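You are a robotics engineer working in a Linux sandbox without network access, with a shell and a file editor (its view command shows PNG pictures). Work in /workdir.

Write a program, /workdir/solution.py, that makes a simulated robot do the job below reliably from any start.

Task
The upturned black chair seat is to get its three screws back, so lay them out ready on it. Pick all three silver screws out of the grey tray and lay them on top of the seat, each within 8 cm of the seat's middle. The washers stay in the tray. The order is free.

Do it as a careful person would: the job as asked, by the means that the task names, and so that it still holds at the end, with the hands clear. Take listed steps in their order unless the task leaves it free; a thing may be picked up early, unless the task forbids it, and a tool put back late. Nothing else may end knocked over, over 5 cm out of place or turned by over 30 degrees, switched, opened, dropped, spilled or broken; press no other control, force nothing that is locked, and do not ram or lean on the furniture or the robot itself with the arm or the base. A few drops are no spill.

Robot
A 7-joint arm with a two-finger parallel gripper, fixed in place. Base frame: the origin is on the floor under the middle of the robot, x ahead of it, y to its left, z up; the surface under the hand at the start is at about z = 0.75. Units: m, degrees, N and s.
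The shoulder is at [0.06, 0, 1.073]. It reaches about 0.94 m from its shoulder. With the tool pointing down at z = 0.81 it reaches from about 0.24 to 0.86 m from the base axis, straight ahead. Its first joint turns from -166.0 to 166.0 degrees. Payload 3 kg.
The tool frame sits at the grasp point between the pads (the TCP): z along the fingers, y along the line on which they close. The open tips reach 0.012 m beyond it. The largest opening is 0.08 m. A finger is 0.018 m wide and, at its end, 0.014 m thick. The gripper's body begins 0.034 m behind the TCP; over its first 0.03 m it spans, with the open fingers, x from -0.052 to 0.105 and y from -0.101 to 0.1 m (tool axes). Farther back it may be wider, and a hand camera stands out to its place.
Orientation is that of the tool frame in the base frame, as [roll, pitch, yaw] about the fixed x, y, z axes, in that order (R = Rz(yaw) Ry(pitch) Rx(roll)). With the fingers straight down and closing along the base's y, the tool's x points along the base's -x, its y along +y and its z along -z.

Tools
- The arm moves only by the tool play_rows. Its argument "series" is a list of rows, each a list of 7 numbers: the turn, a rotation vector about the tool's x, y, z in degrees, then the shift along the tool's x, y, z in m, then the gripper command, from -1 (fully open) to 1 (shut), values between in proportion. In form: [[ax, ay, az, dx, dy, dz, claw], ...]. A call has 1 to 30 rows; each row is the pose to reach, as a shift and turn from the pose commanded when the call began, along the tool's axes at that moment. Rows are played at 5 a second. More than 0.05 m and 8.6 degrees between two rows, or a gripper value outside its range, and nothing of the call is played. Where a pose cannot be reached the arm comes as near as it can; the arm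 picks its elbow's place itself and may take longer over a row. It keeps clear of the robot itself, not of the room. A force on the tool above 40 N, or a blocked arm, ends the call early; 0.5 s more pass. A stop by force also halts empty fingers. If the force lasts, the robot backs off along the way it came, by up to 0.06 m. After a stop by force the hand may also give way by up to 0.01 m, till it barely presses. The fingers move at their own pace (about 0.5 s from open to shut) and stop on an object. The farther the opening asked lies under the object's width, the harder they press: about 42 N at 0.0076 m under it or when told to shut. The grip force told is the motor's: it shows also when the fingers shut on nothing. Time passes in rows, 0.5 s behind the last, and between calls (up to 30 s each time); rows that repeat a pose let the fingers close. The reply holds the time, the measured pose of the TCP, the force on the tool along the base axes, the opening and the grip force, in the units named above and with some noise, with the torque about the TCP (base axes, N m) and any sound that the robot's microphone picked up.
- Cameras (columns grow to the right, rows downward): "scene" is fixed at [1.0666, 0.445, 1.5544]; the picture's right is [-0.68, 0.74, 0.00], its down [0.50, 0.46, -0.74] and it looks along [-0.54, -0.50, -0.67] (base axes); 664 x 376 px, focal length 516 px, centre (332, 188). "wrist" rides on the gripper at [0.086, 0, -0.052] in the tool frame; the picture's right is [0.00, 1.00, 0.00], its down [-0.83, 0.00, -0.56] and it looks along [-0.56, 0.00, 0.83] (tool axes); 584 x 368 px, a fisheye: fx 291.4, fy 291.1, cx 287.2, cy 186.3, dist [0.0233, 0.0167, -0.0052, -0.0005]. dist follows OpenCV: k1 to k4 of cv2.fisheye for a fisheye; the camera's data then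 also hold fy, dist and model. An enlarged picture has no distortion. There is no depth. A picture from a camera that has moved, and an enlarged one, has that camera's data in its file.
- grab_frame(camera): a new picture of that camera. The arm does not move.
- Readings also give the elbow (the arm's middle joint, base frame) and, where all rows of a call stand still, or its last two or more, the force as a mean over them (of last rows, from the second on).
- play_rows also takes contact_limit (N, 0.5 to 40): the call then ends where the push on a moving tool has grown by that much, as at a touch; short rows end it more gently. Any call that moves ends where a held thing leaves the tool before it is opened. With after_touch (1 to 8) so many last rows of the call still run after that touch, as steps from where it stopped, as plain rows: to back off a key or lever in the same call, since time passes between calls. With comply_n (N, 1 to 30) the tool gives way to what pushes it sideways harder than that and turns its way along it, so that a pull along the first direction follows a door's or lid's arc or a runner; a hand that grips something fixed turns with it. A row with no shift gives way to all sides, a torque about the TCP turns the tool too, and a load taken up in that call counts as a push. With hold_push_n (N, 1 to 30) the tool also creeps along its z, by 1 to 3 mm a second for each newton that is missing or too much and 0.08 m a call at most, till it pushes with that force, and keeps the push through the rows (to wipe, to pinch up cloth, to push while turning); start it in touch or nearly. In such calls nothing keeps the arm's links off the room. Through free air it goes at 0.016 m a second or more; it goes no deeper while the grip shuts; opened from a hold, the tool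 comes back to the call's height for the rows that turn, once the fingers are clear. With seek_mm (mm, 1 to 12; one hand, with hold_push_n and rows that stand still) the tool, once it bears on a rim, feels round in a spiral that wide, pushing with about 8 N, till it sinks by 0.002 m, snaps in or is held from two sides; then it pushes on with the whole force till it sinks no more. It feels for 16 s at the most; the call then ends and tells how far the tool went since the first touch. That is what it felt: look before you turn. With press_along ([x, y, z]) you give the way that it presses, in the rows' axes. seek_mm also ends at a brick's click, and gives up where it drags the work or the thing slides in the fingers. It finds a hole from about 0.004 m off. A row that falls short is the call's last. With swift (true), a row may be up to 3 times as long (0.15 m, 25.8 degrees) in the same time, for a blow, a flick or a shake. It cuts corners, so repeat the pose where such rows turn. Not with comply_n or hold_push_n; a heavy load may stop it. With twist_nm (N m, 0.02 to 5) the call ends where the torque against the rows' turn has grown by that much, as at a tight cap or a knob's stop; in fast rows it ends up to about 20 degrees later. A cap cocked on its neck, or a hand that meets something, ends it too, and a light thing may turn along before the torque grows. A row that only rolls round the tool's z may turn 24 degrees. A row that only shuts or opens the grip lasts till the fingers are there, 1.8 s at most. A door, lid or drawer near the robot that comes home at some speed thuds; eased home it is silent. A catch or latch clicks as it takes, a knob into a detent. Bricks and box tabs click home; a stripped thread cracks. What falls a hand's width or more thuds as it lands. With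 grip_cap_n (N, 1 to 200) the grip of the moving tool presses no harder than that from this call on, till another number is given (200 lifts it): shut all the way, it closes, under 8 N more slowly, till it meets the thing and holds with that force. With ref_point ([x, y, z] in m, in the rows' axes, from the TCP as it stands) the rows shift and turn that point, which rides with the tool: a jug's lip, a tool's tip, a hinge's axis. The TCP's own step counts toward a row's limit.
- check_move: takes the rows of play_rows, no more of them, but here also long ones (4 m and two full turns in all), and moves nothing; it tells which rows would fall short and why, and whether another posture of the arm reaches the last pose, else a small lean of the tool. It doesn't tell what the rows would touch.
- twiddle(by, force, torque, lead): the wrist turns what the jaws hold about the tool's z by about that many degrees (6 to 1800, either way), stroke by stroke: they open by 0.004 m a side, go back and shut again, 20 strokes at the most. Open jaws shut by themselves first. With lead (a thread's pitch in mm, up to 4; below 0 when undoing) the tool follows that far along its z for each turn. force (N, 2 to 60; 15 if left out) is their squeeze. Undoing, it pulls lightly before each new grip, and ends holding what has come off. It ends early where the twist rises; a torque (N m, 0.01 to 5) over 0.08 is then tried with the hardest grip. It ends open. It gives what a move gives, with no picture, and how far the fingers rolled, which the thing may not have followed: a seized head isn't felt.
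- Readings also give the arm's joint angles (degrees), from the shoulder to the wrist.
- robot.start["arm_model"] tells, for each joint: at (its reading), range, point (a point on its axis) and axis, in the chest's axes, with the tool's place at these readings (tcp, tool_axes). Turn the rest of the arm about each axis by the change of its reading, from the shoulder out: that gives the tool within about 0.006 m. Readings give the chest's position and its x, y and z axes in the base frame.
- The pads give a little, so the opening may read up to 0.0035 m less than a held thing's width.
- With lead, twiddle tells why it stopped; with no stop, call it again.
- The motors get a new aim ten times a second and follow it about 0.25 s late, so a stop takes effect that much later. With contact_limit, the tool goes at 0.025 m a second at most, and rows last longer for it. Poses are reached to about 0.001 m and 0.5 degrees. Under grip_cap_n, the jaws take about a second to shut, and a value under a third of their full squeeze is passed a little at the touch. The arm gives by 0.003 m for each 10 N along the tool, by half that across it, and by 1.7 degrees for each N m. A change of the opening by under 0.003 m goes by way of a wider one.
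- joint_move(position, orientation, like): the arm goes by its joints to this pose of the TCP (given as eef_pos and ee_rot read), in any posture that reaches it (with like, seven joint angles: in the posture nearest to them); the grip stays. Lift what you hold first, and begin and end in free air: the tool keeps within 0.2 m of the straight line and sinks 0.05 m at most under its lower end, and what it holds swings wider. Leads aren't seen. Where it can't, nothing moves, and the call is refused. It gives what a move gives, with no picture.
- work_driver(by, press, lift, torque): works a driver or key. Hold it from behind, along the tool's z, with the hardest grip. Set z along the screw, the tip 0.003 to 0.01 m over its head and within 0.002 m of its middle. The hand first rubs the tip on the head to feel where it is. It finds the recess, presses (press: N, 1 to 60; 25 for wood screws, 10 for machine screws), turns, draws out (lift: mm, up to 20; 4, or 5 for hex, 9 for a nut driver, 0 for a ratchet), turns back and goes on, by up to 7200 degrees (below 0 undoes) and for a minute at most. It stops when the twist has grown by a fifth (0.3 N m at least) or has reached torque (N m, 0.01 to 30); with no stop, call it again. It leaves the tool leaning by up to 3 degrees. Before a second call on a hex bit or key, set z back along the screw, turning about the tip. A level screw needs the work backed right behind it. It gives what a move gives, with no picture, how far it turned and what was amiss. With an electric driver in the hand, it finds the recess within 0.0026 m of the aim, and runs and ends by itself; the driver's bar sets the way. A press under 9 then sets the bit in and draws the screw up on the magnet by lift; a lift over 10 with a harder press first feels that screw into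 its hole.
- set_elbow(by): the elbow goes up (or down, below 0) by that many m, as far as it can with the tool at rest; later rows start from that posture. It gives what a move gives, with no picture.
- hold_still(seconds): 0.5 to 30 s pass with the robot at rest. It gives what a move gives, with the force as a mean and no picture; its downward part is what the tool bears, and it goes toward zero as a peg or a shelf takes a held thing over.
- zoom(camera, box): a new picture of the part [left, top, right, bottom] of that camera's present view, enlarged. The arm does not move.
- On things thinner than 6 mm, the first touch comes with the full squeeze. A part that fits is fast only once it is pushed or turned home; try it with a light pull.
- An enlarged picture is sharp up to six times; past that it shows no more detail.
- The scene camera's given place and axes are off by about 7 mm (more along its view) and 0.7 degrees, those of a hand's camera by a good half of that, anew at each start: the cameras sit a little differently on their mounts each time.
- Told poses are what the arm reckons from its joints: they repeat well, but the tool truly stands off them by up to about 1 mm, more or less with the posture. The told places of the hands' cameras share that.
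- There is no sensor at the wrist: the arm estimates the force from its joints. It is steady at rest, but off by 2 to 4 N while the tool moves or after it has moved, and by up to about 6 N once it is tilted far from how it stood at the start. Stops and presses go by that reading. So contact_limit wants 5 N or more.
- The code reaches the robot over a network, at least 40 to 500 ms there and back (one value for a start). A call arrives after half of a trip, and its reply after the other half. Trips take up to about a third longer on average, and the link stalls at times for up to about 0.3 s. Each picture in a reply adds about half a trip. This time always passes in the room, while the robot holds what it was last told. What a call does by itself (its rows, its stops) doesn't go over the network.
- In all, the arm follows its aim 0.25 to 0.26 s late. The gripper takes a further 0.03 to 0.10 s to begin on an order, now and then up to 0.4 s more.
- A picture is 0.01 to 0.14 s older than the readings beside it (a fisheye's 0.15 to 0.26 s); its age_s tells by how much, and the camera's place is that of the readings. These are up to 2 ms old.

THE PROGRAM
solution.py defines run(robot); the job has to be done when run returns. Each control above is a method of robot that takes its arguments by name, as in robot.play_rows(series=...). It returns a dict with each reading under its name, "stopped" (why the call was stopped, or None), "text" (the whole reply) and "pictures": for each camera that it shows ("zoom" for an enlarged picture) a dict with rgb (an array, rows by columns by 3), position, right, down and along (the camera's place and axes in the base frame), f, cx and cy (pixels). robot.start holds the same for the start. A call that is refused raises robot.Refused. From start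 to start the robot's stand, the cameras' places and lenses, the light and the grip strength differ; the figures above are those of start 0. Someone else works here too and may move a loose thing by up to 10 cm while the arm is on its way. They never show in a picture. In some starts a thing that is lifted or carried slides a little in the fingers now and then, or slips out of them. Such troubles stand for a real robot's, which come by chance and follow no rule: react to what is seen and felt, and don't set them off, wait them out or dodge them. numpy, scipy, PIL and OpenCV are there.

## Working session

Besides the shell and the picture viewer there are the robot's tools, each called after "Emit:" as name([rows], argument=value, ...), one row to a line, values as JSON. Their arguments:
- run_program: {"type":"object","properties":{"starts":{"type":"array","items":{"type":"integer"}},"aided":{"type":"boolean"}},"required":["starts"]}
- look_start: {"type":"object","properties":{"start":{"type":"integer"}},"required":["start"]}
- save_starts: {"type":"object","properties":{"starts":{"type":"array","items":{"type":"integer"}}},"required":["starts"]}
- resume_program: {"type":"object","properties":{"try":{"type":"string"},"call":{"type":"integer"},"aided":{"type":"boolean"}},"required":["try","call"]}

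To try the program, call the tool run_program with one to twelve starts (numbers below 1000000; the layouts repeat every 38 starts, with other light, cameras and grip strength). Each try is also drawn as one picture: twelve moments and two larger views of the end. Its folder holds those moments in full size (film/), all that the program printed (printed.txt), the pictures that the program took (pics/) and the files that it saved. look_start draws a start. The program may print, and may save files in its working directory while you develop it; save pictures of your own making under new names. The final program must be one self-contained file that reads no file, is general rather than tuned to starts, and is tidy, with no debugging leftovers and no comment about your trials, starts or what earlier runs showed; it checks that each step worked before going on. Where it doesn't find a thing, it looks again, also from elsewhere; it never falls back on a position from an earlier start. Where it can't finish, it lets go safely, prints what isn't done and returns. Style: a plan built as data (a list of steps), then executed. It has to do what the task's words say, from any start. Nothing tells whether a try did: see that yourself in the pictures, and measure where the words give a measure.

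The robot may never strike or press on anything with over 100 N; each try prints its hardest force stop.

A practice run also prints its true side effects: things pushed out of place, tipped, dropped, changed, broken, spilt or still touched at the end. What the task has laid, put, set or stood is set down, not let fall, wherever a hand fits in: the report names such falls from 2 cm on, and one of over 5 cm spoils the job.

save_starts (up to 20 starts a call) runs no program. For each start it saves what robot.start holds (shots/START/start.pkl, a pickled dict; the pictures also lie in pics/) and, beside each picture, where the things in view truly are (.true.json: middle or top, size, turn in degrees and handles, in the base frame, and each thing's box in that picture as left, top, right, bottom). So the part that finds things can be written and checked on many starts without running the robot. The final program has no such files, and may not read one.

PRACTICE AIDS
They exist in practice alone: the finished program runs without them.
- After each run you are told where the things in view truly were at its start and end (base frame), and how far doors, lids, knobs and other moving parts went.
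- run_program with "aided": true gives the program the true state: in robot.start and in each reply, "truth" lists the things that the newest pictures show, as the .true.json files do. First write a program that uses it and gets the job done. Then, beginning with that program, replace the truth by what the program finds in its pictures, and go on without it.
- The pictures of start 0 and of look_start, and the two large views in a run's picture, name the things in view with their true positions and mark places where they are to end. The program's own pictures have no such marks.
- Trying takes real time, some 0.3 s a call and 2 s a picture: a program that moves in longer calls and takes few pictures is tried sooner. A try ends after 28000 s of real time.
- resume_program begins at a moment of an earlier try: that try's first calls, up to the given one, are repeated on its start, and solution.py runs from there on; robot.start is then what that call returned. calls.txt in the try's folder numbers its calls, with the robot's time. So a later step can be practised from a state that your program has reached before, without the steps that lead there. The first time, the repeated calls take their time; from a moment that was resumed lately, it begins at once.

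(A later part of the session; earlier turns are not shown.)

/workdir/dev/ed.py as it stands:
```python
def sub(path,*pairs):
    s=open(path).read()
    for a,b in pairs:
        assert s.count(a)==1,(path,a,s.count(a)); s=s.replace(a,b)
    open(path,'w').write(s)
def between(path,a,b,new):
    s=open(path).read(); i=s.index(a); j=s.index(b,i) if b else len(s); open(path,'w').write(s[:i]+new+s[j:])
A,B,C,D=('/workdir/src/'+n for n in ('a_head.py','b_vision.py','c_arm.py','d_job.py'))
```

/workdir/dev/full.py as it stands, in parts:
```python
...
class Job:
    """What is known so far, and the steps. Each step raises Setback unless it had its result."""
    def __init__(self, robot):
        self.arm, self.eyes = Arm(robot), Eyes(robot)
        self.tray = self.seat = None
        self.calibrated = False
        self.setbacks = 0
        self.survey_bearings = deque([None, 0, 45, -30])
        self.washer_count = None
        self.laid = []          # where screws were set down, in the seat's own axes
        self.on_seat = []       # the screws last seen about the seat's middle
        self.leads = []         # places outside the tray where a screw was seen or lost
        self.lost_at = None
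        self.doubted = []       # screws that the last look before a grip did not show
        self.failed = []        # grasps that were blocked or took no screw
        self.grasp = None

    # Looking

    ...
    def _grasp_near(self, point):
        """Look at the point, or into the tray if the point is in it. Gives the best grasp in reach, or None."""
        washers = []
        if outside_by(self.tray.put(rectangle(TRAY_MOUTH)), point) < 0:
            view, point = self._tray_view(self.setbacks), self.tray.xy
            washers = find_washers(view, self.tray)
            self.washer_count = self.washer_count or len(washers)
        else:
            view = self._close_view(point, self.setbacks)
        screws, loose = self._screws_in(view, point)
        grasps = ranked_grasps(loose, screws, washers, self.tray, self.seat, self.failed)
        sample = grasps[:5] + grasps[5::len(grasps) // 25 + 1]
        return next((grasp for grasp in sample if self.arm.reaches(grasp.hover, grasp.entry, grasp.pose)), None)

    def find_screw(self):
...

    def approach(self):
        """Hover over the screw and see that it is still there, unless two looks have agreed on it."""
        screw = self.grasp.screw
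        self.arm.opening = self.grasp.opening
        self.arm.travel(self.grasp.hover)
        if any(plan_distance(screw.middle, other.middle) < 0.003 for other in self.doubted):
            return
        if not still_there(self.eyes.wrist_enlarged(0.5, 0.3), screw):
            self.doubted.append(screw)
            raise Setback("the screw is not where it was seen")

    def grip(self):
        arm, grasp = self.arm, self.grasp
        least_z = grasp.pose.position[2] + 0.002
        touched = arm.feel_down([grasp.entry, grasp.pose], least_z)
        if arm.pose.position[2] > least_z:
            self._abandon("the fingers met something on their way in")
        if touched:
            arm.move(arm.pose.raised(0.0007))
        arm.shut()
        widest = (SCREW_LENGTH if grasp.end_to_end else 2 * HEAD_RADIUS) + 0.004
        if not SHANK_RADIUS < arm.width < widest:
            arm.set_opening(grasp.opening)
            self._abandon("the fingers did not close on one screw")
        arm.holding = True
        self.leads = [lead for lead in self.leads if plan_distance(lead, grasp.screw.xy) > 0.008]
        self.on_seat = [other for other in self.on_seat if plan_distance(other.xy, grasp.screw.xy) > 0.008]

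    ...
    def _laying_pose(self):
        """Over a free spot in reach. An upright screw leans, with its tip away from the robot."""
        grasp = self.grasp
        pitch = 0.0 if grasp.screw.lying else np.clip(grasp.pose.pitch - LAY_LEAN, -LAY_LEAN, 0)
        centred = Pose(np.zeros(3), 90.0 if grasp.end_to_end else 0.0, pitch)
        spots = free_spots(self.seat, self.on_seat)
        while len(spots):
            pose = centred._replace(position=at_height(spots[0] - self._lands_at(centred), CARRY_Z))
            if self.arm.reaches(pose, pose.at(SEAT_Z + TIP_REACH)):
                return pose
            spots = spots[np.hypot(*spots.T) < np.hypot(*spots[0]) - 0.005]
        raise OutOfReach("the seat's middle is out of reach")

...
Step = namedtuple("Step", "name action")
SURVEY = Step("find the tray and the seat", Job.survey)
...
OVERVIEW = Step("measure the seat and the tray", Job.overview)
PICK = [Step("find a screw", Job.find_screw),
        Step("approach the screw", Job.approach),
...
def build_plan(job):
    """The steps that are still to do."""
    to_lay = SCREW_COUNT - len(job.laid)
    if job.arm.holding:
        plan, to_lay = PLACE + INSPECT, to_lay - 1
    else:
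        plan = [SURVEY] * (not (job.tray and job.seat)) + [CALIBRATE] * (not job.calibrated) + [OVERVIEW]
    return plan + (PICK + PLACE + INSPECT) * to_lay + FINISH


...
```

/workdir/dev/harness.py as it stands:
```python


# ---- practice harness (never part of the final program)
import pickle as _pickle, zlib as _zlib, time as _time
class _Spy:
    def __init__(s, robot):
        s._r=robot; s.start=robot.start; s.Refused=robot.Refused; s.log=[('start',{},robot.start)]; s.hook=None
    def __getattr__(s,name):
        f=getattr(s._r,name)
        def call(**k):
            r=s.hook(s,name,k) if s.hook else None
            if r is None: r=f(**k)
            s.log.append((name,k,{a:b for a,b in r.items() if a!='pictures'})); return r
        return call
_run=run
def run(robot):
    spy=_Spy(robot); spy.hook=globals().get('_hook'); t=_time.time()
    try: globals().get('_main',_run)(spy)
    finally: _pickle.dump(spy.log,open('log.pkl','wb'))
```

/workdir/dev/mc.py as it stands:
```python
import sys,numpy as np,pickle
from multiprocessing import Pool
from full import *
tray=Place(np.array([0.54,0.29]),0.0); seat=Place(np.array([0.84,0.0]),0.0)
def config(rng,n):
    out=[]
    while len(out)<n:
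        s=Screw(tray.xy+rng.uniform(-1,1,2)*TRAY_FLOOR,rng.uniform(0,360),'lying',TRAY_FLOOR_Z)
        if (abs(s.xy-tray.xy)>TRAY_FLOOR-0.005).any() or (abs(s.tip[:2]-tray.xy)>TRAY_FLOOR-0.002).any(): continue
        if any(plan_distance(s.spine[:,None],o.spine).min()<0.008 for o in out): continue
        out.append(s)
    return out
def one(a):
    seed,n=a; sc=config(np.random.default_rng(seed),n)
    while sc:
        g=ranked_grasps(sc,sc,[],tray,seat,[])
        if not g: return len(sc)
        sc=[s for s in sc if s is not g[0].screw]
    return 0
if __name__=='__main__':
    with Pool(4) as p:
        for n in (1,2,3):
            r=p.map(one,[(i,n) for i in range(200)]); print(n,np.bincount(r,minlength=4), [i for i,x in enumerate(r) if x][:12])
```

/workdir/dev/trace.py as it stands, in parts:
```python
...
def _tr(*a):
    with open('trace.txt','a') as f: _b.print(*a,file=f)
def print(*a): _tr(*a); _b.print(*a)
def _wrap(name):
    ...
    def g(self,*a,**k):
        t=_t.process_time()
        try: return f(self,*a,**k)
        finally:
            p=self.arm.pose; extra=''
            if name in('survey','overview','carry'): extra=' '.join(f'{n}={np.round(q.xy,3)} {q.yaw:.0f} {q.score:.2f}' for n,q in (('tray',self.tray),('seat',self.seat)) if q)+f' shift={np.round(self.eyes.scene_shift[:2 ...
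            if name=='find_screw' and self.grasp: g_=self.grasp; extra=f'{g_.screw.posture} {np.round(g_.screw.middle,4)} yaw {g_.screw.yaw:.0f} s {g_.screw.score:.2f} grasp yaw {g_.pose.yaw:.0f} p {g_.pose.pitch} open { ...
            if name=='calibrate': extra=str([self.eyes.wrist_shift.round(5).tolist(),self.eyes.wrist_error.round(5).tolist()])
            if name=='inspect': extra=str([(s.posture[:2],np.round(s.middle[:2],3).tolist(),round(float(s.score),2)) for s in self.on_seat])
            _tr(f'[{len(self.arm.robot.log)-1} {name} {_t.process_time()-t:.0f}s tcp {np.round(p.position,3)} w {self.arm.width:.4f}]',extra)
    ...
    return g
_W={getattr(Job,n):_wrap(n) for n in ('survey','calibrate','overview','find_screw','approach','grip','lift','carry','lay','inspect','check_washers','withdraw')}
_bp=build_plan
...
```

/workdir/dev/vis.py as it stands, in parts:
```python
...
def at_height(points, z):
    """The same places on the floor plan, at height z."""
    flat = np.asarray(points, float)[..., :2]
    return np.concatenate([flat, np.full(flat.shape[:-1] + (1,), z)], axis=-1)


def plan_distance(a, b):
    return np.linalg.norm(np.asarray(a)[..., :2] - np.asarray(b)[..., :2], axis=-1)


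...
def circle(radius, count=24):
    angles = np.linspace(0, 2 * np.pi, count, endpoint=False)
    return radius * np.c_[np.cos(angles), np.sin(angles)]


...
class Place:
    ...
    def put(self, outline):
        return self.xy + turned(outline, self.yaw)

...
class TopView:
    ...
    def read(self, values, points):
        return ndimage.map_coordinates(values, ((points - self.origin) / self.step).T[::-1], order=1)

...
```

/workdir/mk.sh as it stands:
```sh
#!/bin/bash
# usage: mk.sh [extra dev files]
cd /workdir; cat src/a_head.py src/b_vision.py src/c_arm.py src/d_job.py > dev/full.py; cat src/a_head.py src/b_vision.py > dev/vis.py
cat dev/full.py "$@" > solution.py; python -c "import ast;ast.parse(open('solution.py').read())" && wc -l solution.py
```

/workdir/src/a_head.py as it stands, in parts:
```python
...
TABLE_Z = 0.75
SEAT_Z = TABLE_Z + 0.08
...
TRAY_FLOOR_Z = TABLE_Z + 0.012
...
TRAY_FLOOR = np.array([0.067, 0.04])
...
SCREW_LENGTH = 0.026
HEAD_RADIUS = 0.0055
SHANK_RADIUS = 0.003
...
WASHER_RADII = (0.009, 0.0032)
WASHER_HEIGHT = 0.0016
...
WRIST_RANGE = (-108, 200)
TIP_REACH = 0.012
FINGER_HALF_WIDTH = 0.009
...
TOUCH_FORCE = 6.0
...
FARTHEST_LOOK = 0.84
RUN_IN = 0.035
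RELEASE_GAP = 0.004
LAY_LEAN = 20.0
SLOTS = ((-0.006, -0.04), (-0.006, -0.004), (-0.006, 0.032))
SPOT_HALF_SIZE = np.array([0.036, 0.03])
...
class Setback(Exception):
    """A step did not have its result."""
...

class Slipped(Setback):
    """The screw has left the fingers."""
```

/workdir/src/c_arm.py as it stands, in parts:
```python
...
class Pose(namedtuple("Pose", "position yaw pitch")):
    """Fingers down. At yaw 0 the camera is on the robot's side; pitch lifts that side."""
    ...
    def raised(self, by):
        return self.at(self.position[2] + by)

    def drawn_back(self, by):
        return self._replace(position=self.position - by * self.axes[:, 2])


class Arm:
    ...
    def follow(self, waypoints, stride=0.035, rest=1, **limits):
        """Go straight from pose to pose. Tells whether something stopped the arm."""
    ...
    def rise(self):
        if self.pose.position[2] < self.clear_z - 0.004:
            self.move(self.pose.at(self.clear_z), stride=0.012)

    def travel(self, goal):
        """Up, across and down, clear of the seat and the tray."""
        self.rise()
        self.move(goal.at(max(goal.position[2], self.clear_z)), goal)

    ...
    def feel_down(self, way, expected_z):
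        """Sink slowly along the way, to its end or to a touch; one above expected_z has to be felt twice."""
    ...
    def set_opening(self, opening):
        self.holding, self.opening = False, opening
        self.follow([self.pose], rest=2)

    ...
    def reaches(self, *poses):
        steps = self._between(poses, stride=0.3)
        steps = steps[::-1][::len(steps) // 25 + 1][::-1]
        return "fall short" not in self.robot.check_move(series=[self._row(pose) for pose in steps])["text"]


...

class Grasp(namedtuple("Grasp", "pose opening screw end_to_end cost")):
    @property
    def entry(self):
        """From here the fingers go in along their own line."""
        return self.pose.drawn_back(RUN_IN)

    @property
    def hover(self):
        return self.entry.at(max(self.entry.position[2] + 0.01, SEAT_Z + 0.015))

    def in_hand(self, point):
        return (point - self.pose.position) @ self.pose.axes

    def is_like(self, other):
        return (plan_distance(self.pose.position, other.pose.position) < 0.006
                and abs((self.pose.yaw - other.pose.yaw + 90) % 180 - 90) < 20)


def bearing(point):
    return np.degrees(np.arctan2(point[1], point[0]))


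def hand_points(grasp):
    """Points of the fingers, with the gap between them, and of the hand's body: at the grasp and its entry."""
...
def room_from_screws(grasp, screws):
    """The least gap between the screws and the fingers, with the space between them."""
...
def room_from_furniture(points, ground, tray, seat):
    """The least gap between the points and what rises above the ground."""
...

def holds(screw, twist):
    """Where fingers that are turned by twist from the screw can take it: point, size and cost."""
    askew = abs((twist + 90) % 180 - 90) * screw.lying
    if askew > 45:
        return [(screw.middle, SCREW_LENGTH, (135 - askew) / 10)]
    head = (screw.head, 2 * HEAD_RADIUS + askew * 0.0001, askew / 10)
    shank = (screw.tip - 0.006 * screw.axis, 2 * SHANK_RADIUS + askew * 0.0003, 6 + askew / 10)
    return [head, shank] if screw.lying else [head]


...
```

View /workdir/v/m.png

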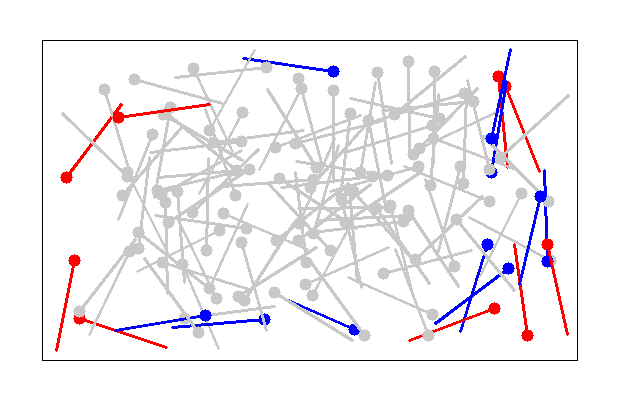

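```bash
cd /workdir/dev && python - <<'E'
from ed import *
between(C,'class Grasp(','def bearing','''class Grasp(namedtuple("Grasp", "pose opening screw size cost")):
    """The hand at a screw, with its opening before it shuts and the size of the part that it takes."""

    @property
    def entry(self):
        """From here the fingers go in along their own line."""
        return self.pose.drawn_back(RUN_IN)

    @property
    def hover(self):
        return self.entry.at(max(self.entry.position[2] + 0.01, SEAT_Z + 0.015))

    def in_hand(self, point):
        return (point - self.pose.position) @ self.pose.axes

    def is_like(self, other):
        return (plan_distance(self.pose.position, other.pose.position) < 0.006
                and abs((self.pose.yaw - other.pose.yaw + 90) % 180 - 90) < 20)


class Drag(namedtuple("Drag", "press shift cost")):
    """The shut fingertips rest on a screw's head as in press, and draw it along by shift."""

    @property
    def end(self):
        return self.press._replace(pose=self.press.pose.shifted(self.shift))


''')
sub(C,('''    def drawn_back(self, by):
        return self._replace(position=self.position - by * self.axes[:, 2])
''','''    def shifted(self, by):
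        return self._replace(position=self.position + by)

    def drawn_back(self, by):
        return self.shifted(-by * self.axes[:, 2])
'''))
between(C,'def holds(',None,'''def room_for_hand(grasp, screws, tray, seat):
    """The least gap between the hand and anything but the screw it is after."""
    fingers, body = hand_points(grasp)
    return min(room_from_screws(grasp, [screw for screw in screws if screw is not grasp.screw]),
               room_from_furniture(fingers, grasp.screw.ground, tray, seat),
               room_from_furniture(body, 0.0, tray, seat), body[:, 2].min() - TABLE_Z)


def hand_yaws(screw):
    """The yaws that the wrist can take over the screw, each with how far it is askew to a lying one."""
    least, most = bearing(screw.xy) + np.array(WRIST_RANGE)
    for twist in range(0, 360, 10):
        yaw = (screw.yaw * screw.lying + twist - least) % 360 + least
        if yaw < most:
            yield yaw, abs((twist + 90) % 180 - 90) * screw.lying


def holds(screw, askew):
    """Where the fingers can take the screw: point, size, the width it shows them at first, and cost."""
    if askew > 45:
        return [(screw.middle, SCREW_LENGTH, SCREW_LENGTH, (135 - askew) / 10)]
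    head = (screw.head, 2 * HEAD_RADIUS, 2 * HEAD_RADIUS + askew * 0.0001, askew / 10)
    shank = (screw.tip - 0.006 * screw.axis, 2 * SHANK_RADIUS, 2 * SHANK_RADIUS + askew * 0.0003, 6 + askew / 10)
    return [head, shank] if screw.lying else [head]


def grasp_choices(screw):
    """Ways to take the screw, each with a cost for how far it is from the plain way."""
    tip_gap = 0.0007 + WASHER_HEIGHT * (screw.ground == TRAY_FLOOR_Z)
    for (yaw, askew), pitch in product(hand_yaws(screw), (0, -15, -28, 20, 35)):
        axes = Pose(None, yaw, pitch).axes
        for (point, size, width, hold_cost), spare, along in product(
                holds(screw, askew), (0.013, 0.007), (0, -0.0025, 0.0025, -0.005, 0.005)):
            inside, depth = along, 0.002
            if screw.lying:
                lowest = FINGER_HALF_WIDTH * abs(axes[2, 0]) - TIP_REACH * axes[2, 2]
                inside -= 0.00012 * pitch
                depth = (point[2] - screw.ground - lowest - tip_gap - inside * axes[2, 0]) / axes[2, 2]
            if depth > TIP_REACH - 0.001 or abs(inside) > FINGER_HALF_WIDTH - 0.002:
                continue
            cost = (hold_cost + abs(pitch) / 6 + abs(along) * 500 + (0.013 - spare) * 200
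                    + max(depth - 0.008, 0) * 800 + abs(yaw - bearing(screw.xy) / 2) / 90)
            yield Grasp(Pose(point - axes @ [inside, 0, depth], yaw, pitch), width + spare, screw, size, cost)


def ranked_grasps(wanted, screws, washers, tray, seat, failed):
    """The grasps on any wanted screw that have room, best first."""
    ranked = []
    for grasp in (grasp for screw in wanted for grasp in grasp_choices(screw)):
        room = room_for_hand(grasp, screws, tray, seat)
        if room > LEAST_ROOM:
            fingers = hand_points(grasp)[0]
            low = fingers[fingers[:, 2] < TRAY_FLOOR_Z + 0.004]
            brushed = sum((plan_distance(low, washer.xy) < WASHER_RADII[0] + 0.001).any() for washer in washers)
            cost = (grasp.cost + 1200 * max(0.005 - room, 0) + 2 * brushed - 5 * grasp.screw.score
                    + 6 * sum(grasp.is_like(other) for other in failed))
            ranked.append(grasp._replace(cost=cost))
    return sorted(ranked, key=lambda grasp: grasp.cost)


def way_out(screw, screws, tray, seat):
    """The shift that gains a cramped screw the most room; one along the screw is favoured, as it rolls across."""
    def gain(shift):
        spine = screw.spine + shift
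        return 0.3 * abs(shift @ screw.axis) + min([
            room_from_furniture(spine, screw.ground, tray, seat),
            *(plan_distance(spine[:, None], other.spine).min() for other in screws if other is not screw)])

    return max(at_height(circle(DRAG_LENGTH), 0), key=gain)


def ranked_drags(wanted, screws, tray, seat, failed):
    """The ways to draw a wanted screw into the open that have room, best first."""
    ranked = []
    for screw in (screw for screw in wanted if screw.lying):
        shift = way_out(screw, screws, tray, seat)
        for (yaw, _), x, y in product(hand_yaws(screw), (0, -0.003, 0.003, -0.006, 0.006), (0, -0.005, 0.005, -0.01, 0.01)):
            pose = Pose(screw.head, yaw, 0.0)
            pose = pose.shifted(-pose.axes @ [x, y, TIP_REACH + HEAD_RADIUS + 0.001])
            drag = Drag(Grasp(pose, 0.0, screw, 0.0, 0.0), shift, 0.0)
            room = min(room_for_hand(grasp, screws, tray, seat) for grasp in (drag.press, drag.end))
            if room > LEAST_ROOM:
                cost = (400 * abs(x) + 200 * abs(y) + 1200 * max(0.005 - room, 0) + abs(yaw - bearing(screw.xy) / 2) / 90
                        + 6 * sum(drag.press.is_like(other) for other in failed))
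                ranked.append(drag._replace(cost=cost))
    return sorted(ranked, key=lambda drag: drag.cost)
''')
sub(A,('RUN_IN = 0.035\n','RUN_IN = 0.035\nLEAST_ROOM = 0.0005\nDRAG_LENGTH = 0.02\n'),
 ('''class Slipped(Setback):''','''class Cramped(Setback):
    """The fingers have no room round a screw, but it can be drawn into the open."""


class Slipped(Setback):'''))
sub(D,('''        self.grasp = None

''','''        self.grasp = self.drag = None

'''),
('''        sample = grasps[:5] + grasps[5::len(grasps) // 25 + 1]
        return next((grasp for grasp in sample if self.arm.reaches(grasp.hover, grasp.entry, grasp.pose)), None)
''','''        for grasp in grasps[:5] + grasps[5::len(grasps) // 25 + 1]:
            if self.arm.reaches(grasp.hover, grasp.entry, grasp.pose):
                return grasp
        for drag in ranked_drags(loose, screws, self.tray, self.seat, self.failed)[:60:6]:
            if self.arm.reaches(drag.press.hover, drag.press.pose, drag.end.pose):
                self.drag = drag
                raise Cramped("the fingers have no room round the screw")
        return None
'''),
('''    def approach(self):''','''    def draw_out(self):
        """Draw a cramped screw along under the fingertips; the next look shows what came of it."""
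        arm, drag, self.drag = self.arm, self.drag, None
        self.failed.append(drag.press)
        arm.travel(drag.press.hover)
        arm.set_opening(0.0)
        highest_z = drag.press.pose.position[2] + 0.003
        touched = arm.feel_down([drag.press.pose.raised(-0.005)], highest_z)
        if not touched or arm.pose.position[2] > highest_z:
            raise Setback("the screw was not felt at its height")
        arm.follow([arm.pose.shifted(drag.shift)], stride=0.003, contact_limit=2 * TOUCH_FORCE)
        arm.rise()

    def approach(self):'''),
('''        self.arm.travel(self.grasp.hover)
''','''        self.arm.travel(self.grasp.hover)
        self.arm.set_opening(self.grasp.opening)
'''),
('''        widest = (SCREW_LENGTH if grasp.end_to_end else 2 * HEAD_RADIUS) + 0.004
        if not SHANK_RADIUS < arm.width < widest:''','''        if not SHANK_RADIUS < arm.width < grasp.size + 0.004:'''),
('90.0 if grasp.end_to_end else 0.0','90.0 if grasp.size == SCREW_LENGTH else 0.0'),
('''PICK = [''','''DRAW_OUT = Step("draw a screw into the open", Job.draw_out)
PICK = ['''),
('''    else:
        plan = [SURVEY]''','''    elif job.drag:
        plan = [DRAW_OUT]
    else:
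        plan = [SURVEY]'''))
s=open('trace.py').read().replace("e2e {g_.end_to_end}","size {g_.size}").replace("'find_screw','approach'","'find_screw','draw_out','approach'")
s=s.replace("            if name=='calibrate'","            if name=='find_screw' and self.drag: g_=self.drag; extra=f'DRAG head {np.round(g_.press.screw.xy,4)} yaw {g_.press.screw.yaw:.0f} own {np.round(self.tray.own(g_.press.screw.xy),3)} shift {np.round(g_.shift,3)} hand {np.round(g_.press.pose.position,4)} {g_.press.pose.yaw:.0f}'\n            if name=='calibrate'")
open('trace.py','w').write(s)
E
cat > corner.py <<'E'


_S={}
_bp2=build_plan
def _plant(job):
    rng=_S['rng']; arm=job.arm; _S['left']-=1
    half=TRAY_FLOOR-0.012
    own=half*np.array([rng.choice([-1,1])*rng.uniform(0.75,1),rng.choice([-1,1])*rng.uniform(0.7,1)]) if 'own' not in _S or rng.random()<0.5 else _S['own']*rng.uniform(0.6,0.9,2)
    _S['own']=own
    p=Pose(at_height(job.tray.put(own),0.806),rng.uniform(-40,40),rng.uniform(0,12))
    arm.travel(p); arm.set_opening(arm.width+0.008); arm.rise()
    _tr('INJECTED DROP own',np.round(own,3))
    job.setbacks-=1
    raise Setback('planted')
def build_plan(job):
    plan=_bp2(job)
    if 'rng' not in _S:
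        _S['rng']=np.random.default_rng(_zlib.crc32(job.arm.robot.start['pictures']['wrist']['rgb'].tobytes())); _S['left']=3
    if _S['left']>0:
        at=[i for i,s in enumerate(plan) if s.name=='carry the screw to the seat'][0]
        plan.insert(at,Step('plant',_plant))
    return plan
E
cd ..; ./mk.sh dev/trace.py dev/corner.py dev/harness.py; cd dev; cat > mc3.py <<'E'
from mc import *
import time
t=time.time()
for i in range(120):
    sc=config(np.random.default_rng(i),1); g=ranked_grasps(sc,sc,[],tray,seat,[]); s=sc[0]
    if not g:
        d=ranked_drags(sc,sc,tray,seat,[]); n=len(d)
        ok=d and len(ranked_grasps(*[[replace(s,xy=s.xy+d[0].shift[:2])]]*2,[],tray,seat,[]))
        print(i,np.round(tray.own(s.xy),3),round(s.yaw),n,d and np.round(d[0].shift,3),ok)
print(time.time()-t)
E
python mc3.py
```

```text
1259 solution.py
3 [ 0.011 -0.032] 156 20 [-0.005  0.019  0.   ] 300
4 [0.006 0.032] 172 43 [ 0.005 -0.019  0.   ] 205
9 [ 0.05  -0.017] 217 60 [-0.01   0.017  0.   ] 73
11 [-0.058 -0.03 ] 341 30 [0.01  0.017 0.   ] 119
13 [0.049 0.028] 292 47 [-0.014 -0.014  0.   ] 171
14 [ 0.044 -0.011] 253 127 [-0.005  0.019  0.   ] 89
15 [-0.061  0.006] 53 41 [ 0.017 -0.01   0.   ] 349
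17 [ 0.046 -0.027] 201 26 [-0.005  0.019  0.   ] 66
19 [-0.059 -0.015] 259 99 [0.014 0.014 0.   ] 11
28 [0.047 0.031] 276 25 [-0.01  -0.017  0.   ] 148
43 [0.045 0.007] 81 133 [-0.01  -0.017  0.   ] 125
46 [ 0.054 -0.034] 98 0 [] []
51 [ 0.059 -0.015] 92 14 [-0.019  0.005  0.   ] 93
58 [-0.026 -0.029] 190 139 [0.01  0.017 0.   ] 314
67 [-0.011 -0.03 ] 185 91 [0.005 0.019 0.   ] 383
101 [ 0.059 -0.011] 283 12 [-0.014  0.014  0.   ] 6
104 [0.045 0.015] 78 111 [-0.005 -0.019  0.   ] 25
110 [0.058 0.001] 257 21 [-0.017  0.01   0.   ] 63
119 [-0.048  0.021] 9 351 [ 0.014 -0.014  0.   ] 615
47.50156617164612
```

Emit:
run_program(starts=[121,122,123,124,125,126], aided=true)

```text
start 121: the program ran to its end; ended at 334 s after 173 calls; force stops 0; side effects: none; picture: runs/016_start121/film.png
truly, at the start (base frame, m): screw middle [0.475, 0.305, 0.775], turned -90.0 degrees; chair seat centre top [0.843, -0.033, 0.83], turned -90.0 degrees; screw middle [0.495, 0.305, 0.775], turned -90.0 degrees; screw middle [0.515, 0.295, 0.775], turned -90.0 degrees; washer middle [0.458, 0.296, 0.763], turned -30.0 degrees
truly, at the end (base frame, m): screw middle [0.825, -0.056, 0.834], turned -97.0 degrees; chair seat centre top [0.843, -0.033, 0.83], turned -90.0 degrees; screw middle [0.823, 0.014, 0.834], turned -63.0 degrees; screw middle [0.823, -0.022, 0.834], turned -93.0 degrees; chair seat middle [0.828, -0.018, 0.79], turned -90.0 degrees; flat screwdriver middle [0.818, -0.292, 0.764], turned 6.0 degrees
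truly, parts that move: rocking housing turns from 0 (shut) to 12 (open) degrees: -0 at the start, -0 to -0 on the way, -0 at the end; tension knob turns from 0 (shut) to 2160 (open) degrees: 720 at the start, 720 to 720 on the way, 720 at the end
Setback in 'plant': planted
Setback in 'plant': planted
Setback in 'plant': planted
Setback in 'find a screw': the fingers have no room round the screw
Setback in 'find a screw': the fingers have no room round the screw
Done: 3 screws lie on the seat, 4.0, 0.6, 3.1 cm from its middle.

start 122: the program ran to its end; ended at 1137 s after 667 calls; force stops 0; side effects: none; picture: runs/016_start122/film.png
truly, at the start (base frame, m): screw middle [0.425, 0.255, 0.775], turned -90.0 degrees; chair seat centre top [0.793, -0.083, 0.83], turned -90.0 degrees; screw middle [0.445, 0.255, 0.775], turned -90.0 degrees; screw middle [0.465, 0.245, 0.775], turned -90.0 degrees; washer middle [0.493, 0.239, 0.763], turned -50.0 degrees; washer middle [0.476, 0.253, 0.763], turned -70.0 degrees; screw tray middle [0.45, 0.25, 0.77], turned -90.0 degrees; washer middle [0.408, 0.246, 0.763], turned -30.0 degrees; chair seat middle [0.778, -0.068, 0.79], turned -90.0 degrees; washer middle [0.767, 0.217, 0.751], turned -90.0 degrees; cross-head screwdriver middle [0.616, 0.3, 0.764], turned -95.0 degrees
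truly, at the end (base frame, m): screw middle [0.397, 0.276, 0.775], turned -90.0 degrees; chair seat centre top [0.793, -0.083, 0.83], turned -90.0 degrees; screw middle [0.771, -0.104, 0.834], turned -104.0 degrees; screw middle [0.775, -0.069, 0.834], turned 71.0 degrees; chair seat middle [0.778, -0.068, 0.79], turned -90.0 degrees; flat screwdriver middle [0.768, -0.342, 0.764], turned 6.0 degrees; gas lift column middle [0.796, -0.534, 1.078], slid to 0.1 (shut 0.0, open 0.1); tension knob middle [0.714, -0.539, 0.846], turned to 720.0 degrees (shut 0.0, open 2160.0); rocking housing middle [0.769, -0.535, 0.809], turned to -0.0 degrees (shut 0.0, open 12.0); tilt mechanism middle [0.78, -0.535, 0.773], turned -86.0 degrees
truly, parts that move: rocking housing turns from 0 (shut) to 12 (open) degrees: -0 at the start, -0 to -0 on the way, -0 at the end; tension knob turns from 0 (shut) to 2160 (open) degrees: 720 at the start, 720 to 720 on the way, 720 at the end; gas lift column slides from 0 (shut) to 100 (open) mm: 100 at the start, 100 to 100 on the way, 100 at the end
Setback in 'plant': planted
Setback in 'plant': planted
Setback in 'plant': planted
Setback in 'find a screw': the fingers have no room round the screw
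Setback in 'draw a screw into the open': the screw was not felt at its height
Setback in 'approach the screw': the screw is not where it was seen
Setback in 'find a screw': the fingers have no room round the screw
Setback in 'draw a screw into the open': the screw was not felt at its height
Setback in 'find a screw': the fingers have no room round the screw
Setback in 'approach the screw': the screw is not where it was seen
Setback in 'find a screw': no screw to be seen that the fingers can get at
Setback in 'find a screw': no screw to be seen that the fingers can get at
Setback in 'find a screw': no screw to be seen that the fingers can get at
Setback in 'approach the screw': the screw is not where it was seen
Setback in 'find a screw': no screw to be seen that the fingers can get at
Setback in 'find a screw': no screw to be seen that the fingers can get at
Setback in 'find a screw': no screw to be seen that the fingers can get at
Setback in 'find a screw': no screw to be seen that the fingers can get at
Not done: 2 of 3 screws are laid; gave up at 'find a screw'.

start 123: the program ran to its end; ended at 328 s after 162 calls; force stops 0; side effects: none; picture: runs/016_start123/film.png
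truly, at the start (base frame, m): screw middle [0.425, 0.305, 0.775], turned -90.0 degrees; chair seat centre top [0.793, -0.033, 0.83], turned -90.0 degrees; screw middle [0.445, 0.305, 0.775], turned -90.0 degrees; screw middle [0.465, 0.295, 0.775], turned -90.0 degrees; washer middle [0.408, 0.296, 0.763], turned -30.0 degrees; screw tray middle [0.45, 0.3, 0.77], turned -90.0 degrees; washer middle [0.476, 0.303, 0.763], turned -70.0 degrees; washer middle [0.493, 0.289, 0.763], turned -50.0 degrees; cross-head screwdriver middle [0.616, 0.35, 0.764], turned -95.0 degrees
truly, at the end (base frame, m): screw middle [0.771, -0.02, 0.834], turned -119.0 degrees; chair seat centre top [0.793, -0.033, 0.83], turned -90.0 degrees; screw middle [0.771, 0.017, 0.834], turned 49.0 degrees; screw middle [0.772, -0.057, 0.834], turned 81.0 degrees; chair seat middle [0.778, -0.018, 0.79], turned -90.0 degrees; flat screwdriver middle [0.768, -0.292, 0.764], turned 6.0 degrees
truly, parts that move: rocking housing turns from 0 (shut) to 12 (open) degrees: -0 at the start, -0 to -0 on the way, -0 at the end; tension knob turns from 0 (shut) to 2160 (open) degrees: 720 at the start, 720 to 720 on the way, 720 at the end
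Setback in 'plant': planted
Setback in 'plant': planted
Setback in 'plant': planted
Setback in 'find a screw': the fingers have no room round the screw
Done: 3 screws lie on the seat, 4.2, 0.8, 3.1 cm from its middle.

start 124: the program ran to its end; ended at 538 s after 292 calls; force stops 0; side effects: none; picture: runs/016_start124/film.png
truly, at the start (base frame, m): screw middle [0.475, 0.355, 0.775], turned -90.0 degrees; chair seat centre top [0.843, 0.017, 0.83], turned -90.0 degrees; screw middle [0.495, 0.355, 0.775], turned -90.0 degrees; screw middle [0.515, 0.345, 0.775], turned -90.0 degrees; washer middle [0.458, 0.346, 0.763], turned -30.0 degrees; screw tray middle [0.5, 0.35, 0.77], turned -90.0 degrees; washer middle [0.543, 0.339, 0.763], turned -50.0 degrees; washer middle [0.526, 0.353, 0.763], turned -70.0 degrees
truly, at the end (base frame, m): screw middle [0.818, 0.03, 0.834], turned -51.0 degrees; chair seat centre top [0.843, 0.017, 0.83], turned -90.0 degrees; screw middle [0.829, 0.06, 0.834], turned -73.0 degrees; screw middle [0.823, -0.004, 0.834], turned 109.0 degrees; chair seat middle [0.828, 0.032, 0.79], turned -90.0 degrees; flat screwdriver middle [0.818, -0.242, 0.764], turned 6.0 degrees; washer middle [0.817, 0.316, 0.751], turned -90.0 degrees
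truly, parts that move: rocking housing turns from 0 (shut) to 12 (open) degrees: -0 at the start, -0 to -0 on the way, -0 at the end; tension knob turns from 0 (shut) to 2160 (open) degrees: 720 at the start, 720 to 720 on the way, 720 at the end; gas lift column slides from 0 (shut) to 100 (open) mm: 100 at the start, 100 to 100 on the way, 100 at the end
Setback in 'plant': planted
Setback in 'plant': planted
Setback in 'plant': planted
Setback in 'find a screw': no screw to be seen that the fingers can get at
Setback in 'find a screw': no screw to be seen that the fingers can get at
Setback in 'find a screw': the fingers have no room round the screw
Setback in 'find a screw': the fingers have no room round the screw
Done: 3 screws lie on the seat, 3.8, 1.0, 2.6 cm from its middle.

start 125: the program ran to its end; ended at 1741 s after 889 calls; force stops 1, the hardest at 40 N; side effects: none; picture: runs/016_start125/film.png
truly, at the start (base frame, m): screw middle [0.475, 0.305, 0.775], turned -90.0 degrees; chair seat centre top [0.843, -0.033, 0.83], turned -90.0 degrees; screw middle [0.495, 0.305, 0.775], turned -90.0 degrees; screw middle [0.515, 0.295, 0.775], turned -90.0 degrees; washer middle [0.458, 0.296, 0.763], turned -30.0 degrees; screw tray middle [0.5, 0.3, 0.77], turned -90.0 degrees; washer middle [0.543, 0.289, 0.763], turned -50.0 degrees; washer middle [0.526, 0.303, 0.763], turned -70.0 degrees
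truly, at the end (base frame, m): screw middle [0.817, -0.055, 0.834], turned -83.0 degrees; chair seat centre top [0.843, -0.033, 0.83], turned -90.0 degrees; screw middle [0.827, -0.022, 0.834], turned -79.0 degrees; chair seat middle [0.828, -0.018, 0.79], turned -90.0 degrees; flat screwdriver middle [0.818, -0.292, 0.764], turned 6.0 degrees; gas lift column middle [0.846, -0.484, 1.078], slid to 0.1 (shut 0.0, open 0.1); tension knob middle [0.764, -0.489, 0.846], turned to 720.0 degrees (shut 0.0, open 2160.0); rocking housing middle [0.819, -0.485, 0.809], turned to -0.0 degrees (shut 0.0, open 12.0); tilt mechanism middle [0.83, -0.485, 0.773], turned -87.0 degrees
truly, parts that move: rocking housing turns from 0 (shut) to 12 (open) degrees: -0 at the start, -0 to -0 on the way, -0 at the end; tension knob turns from 0 (shut) to 2160 (open) degrees: 720 at the start, 720 to 720 on the way, 720 at the end; gas lift column slides from 0 (shut) to 100 (open) mm: 100 at the start, 100 to 100 on the way, 100 at the end
Setback in 'plant': planted
Setback in 'plant': planted
Setback in 'plant': the arm was stopped on its way
Setback in 'approach the screw': the screw is not where it was seen
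Setback in 'find a screw': no screw to be seen that the fingers can get at
Setback in 'find a screw': no screw to be seen that the fingers can get at
Setback in 'find a screw': no screw to be seen that the fingers can get at
Setback in 'find a screw': no screw to be seen that the fingers can get at
Setback in 'find a screw': no screw to be seen that the fingers can get at
Setback in 'find a screw': no screw to be seen that the fingers can get at
Setback in 'find a screw': no screw to be seen that the fingers can get at
Setback in 'find a screw': no screw to be seen that the fingers can get at
Setback in 'find a screw': no screw to be seen that the fingers can get at
Setback in 'find a screw': no screw to be seen that the fingers can get at
Setback in 'find a screw': no screw to be seen that the fingers can get at
Setback in 'find a screw': no screw to be seen that the fingers can get at
Setback in 'find a screw': no screw to be seen that the fingers can get at
Not done: 2 of 3 screws are laid; gave up at 'find a screw'.

start 126: the program ran to its end; ended at 1168 s after 617 calls; force stops 0; side effects: none; picture: runs/016_start126/film.png
truly, at the start (base frame, m): screw middle [0.425, 0.255, 0.775], turned -90.0 degrees; chair seat centre top [0.793, -0.083, 0.83], turned -90.0 degrees; screw middle [0.445, 0.255, 0.775], turned -90.0 degrees; screw middle [0.465, 0.245, 0.775], turned -90.0 degrees; flat screwdriver middle [0.768, -0.342, 0.764], turned 6.0 degrees; chair seat middle [0.778, -0.068, 0.79], turned -90.0 degrees
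truly, at the end (base frame, m): screw middle [0.771, -0.034, 0.834], turned 89.0 degrees; chair seat centre top [0.793, -0.083, 0.83], turned -90.0 degrees; screw middle [0.772, -0.108, 0.834], turned -106.0 degrees; screw middle [0.78, -0.075, 0.834], turned 70.0 degrees; chair seat middle [0.778, -0.068, 0.79], turned -90.0 degrees; flat screwdriver middle [0.768, -0.342, 0.764], turned 6.0 degrees; washer middle [0.767, 0.216, 0.751], turned -90.0 degrees
truly, parts that move: rocking housing turns from 0 (shut) to 12 (open) degrees: -0 at the start, -0 to -0 on the way, -0 at the end; tension knob turns from 0 (shut) to 2160 (open) degrees: 720 at the start, 720 to 720 on the way, 720 at the end; gas lift column slides from 0 (shut) to 100 (open) mm: 100 at the start, 100 to 100 on the way, 100 at the end
Setback in 'plant': planted
Setback in 'plant': planted
Setback in 'plant': planted
Setback in 'find a screw': the fingers have no room round the screw
Setback in 'draw a screw into the open': the screw was not felt at its height
Setback in 'find a screw': no screw to be seen that the fingers can get at
Setback in 'find a screw': the fingers have no room round the screw
Setback in 'find a screw': no screw to be seen that the fingers can get at
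Setback in 'find a screw': the fingers have no room round the screw
Setback in 'find a screw': no screw to be seen that the fingers can get at
Setback in 'find a screw': the fingers have no room round the screw
Setback in 'find a screw': no screw to be seen that the fingers can get at
Setback in 'find a screw': no screw to be seen that the fingers can get at
Setback in 'grip the screw': the fingers did not close on one screw
Setback in 'find a screw': the fingers have no room round the screw
Setback in 'find a screw': the fingers have no room round the screw
Setback in 'find a screw': the fingers have no room round the screw
Done: 3 screws lie on the seat, 4.2, 0.9, 3.3 cm from its middle.
```

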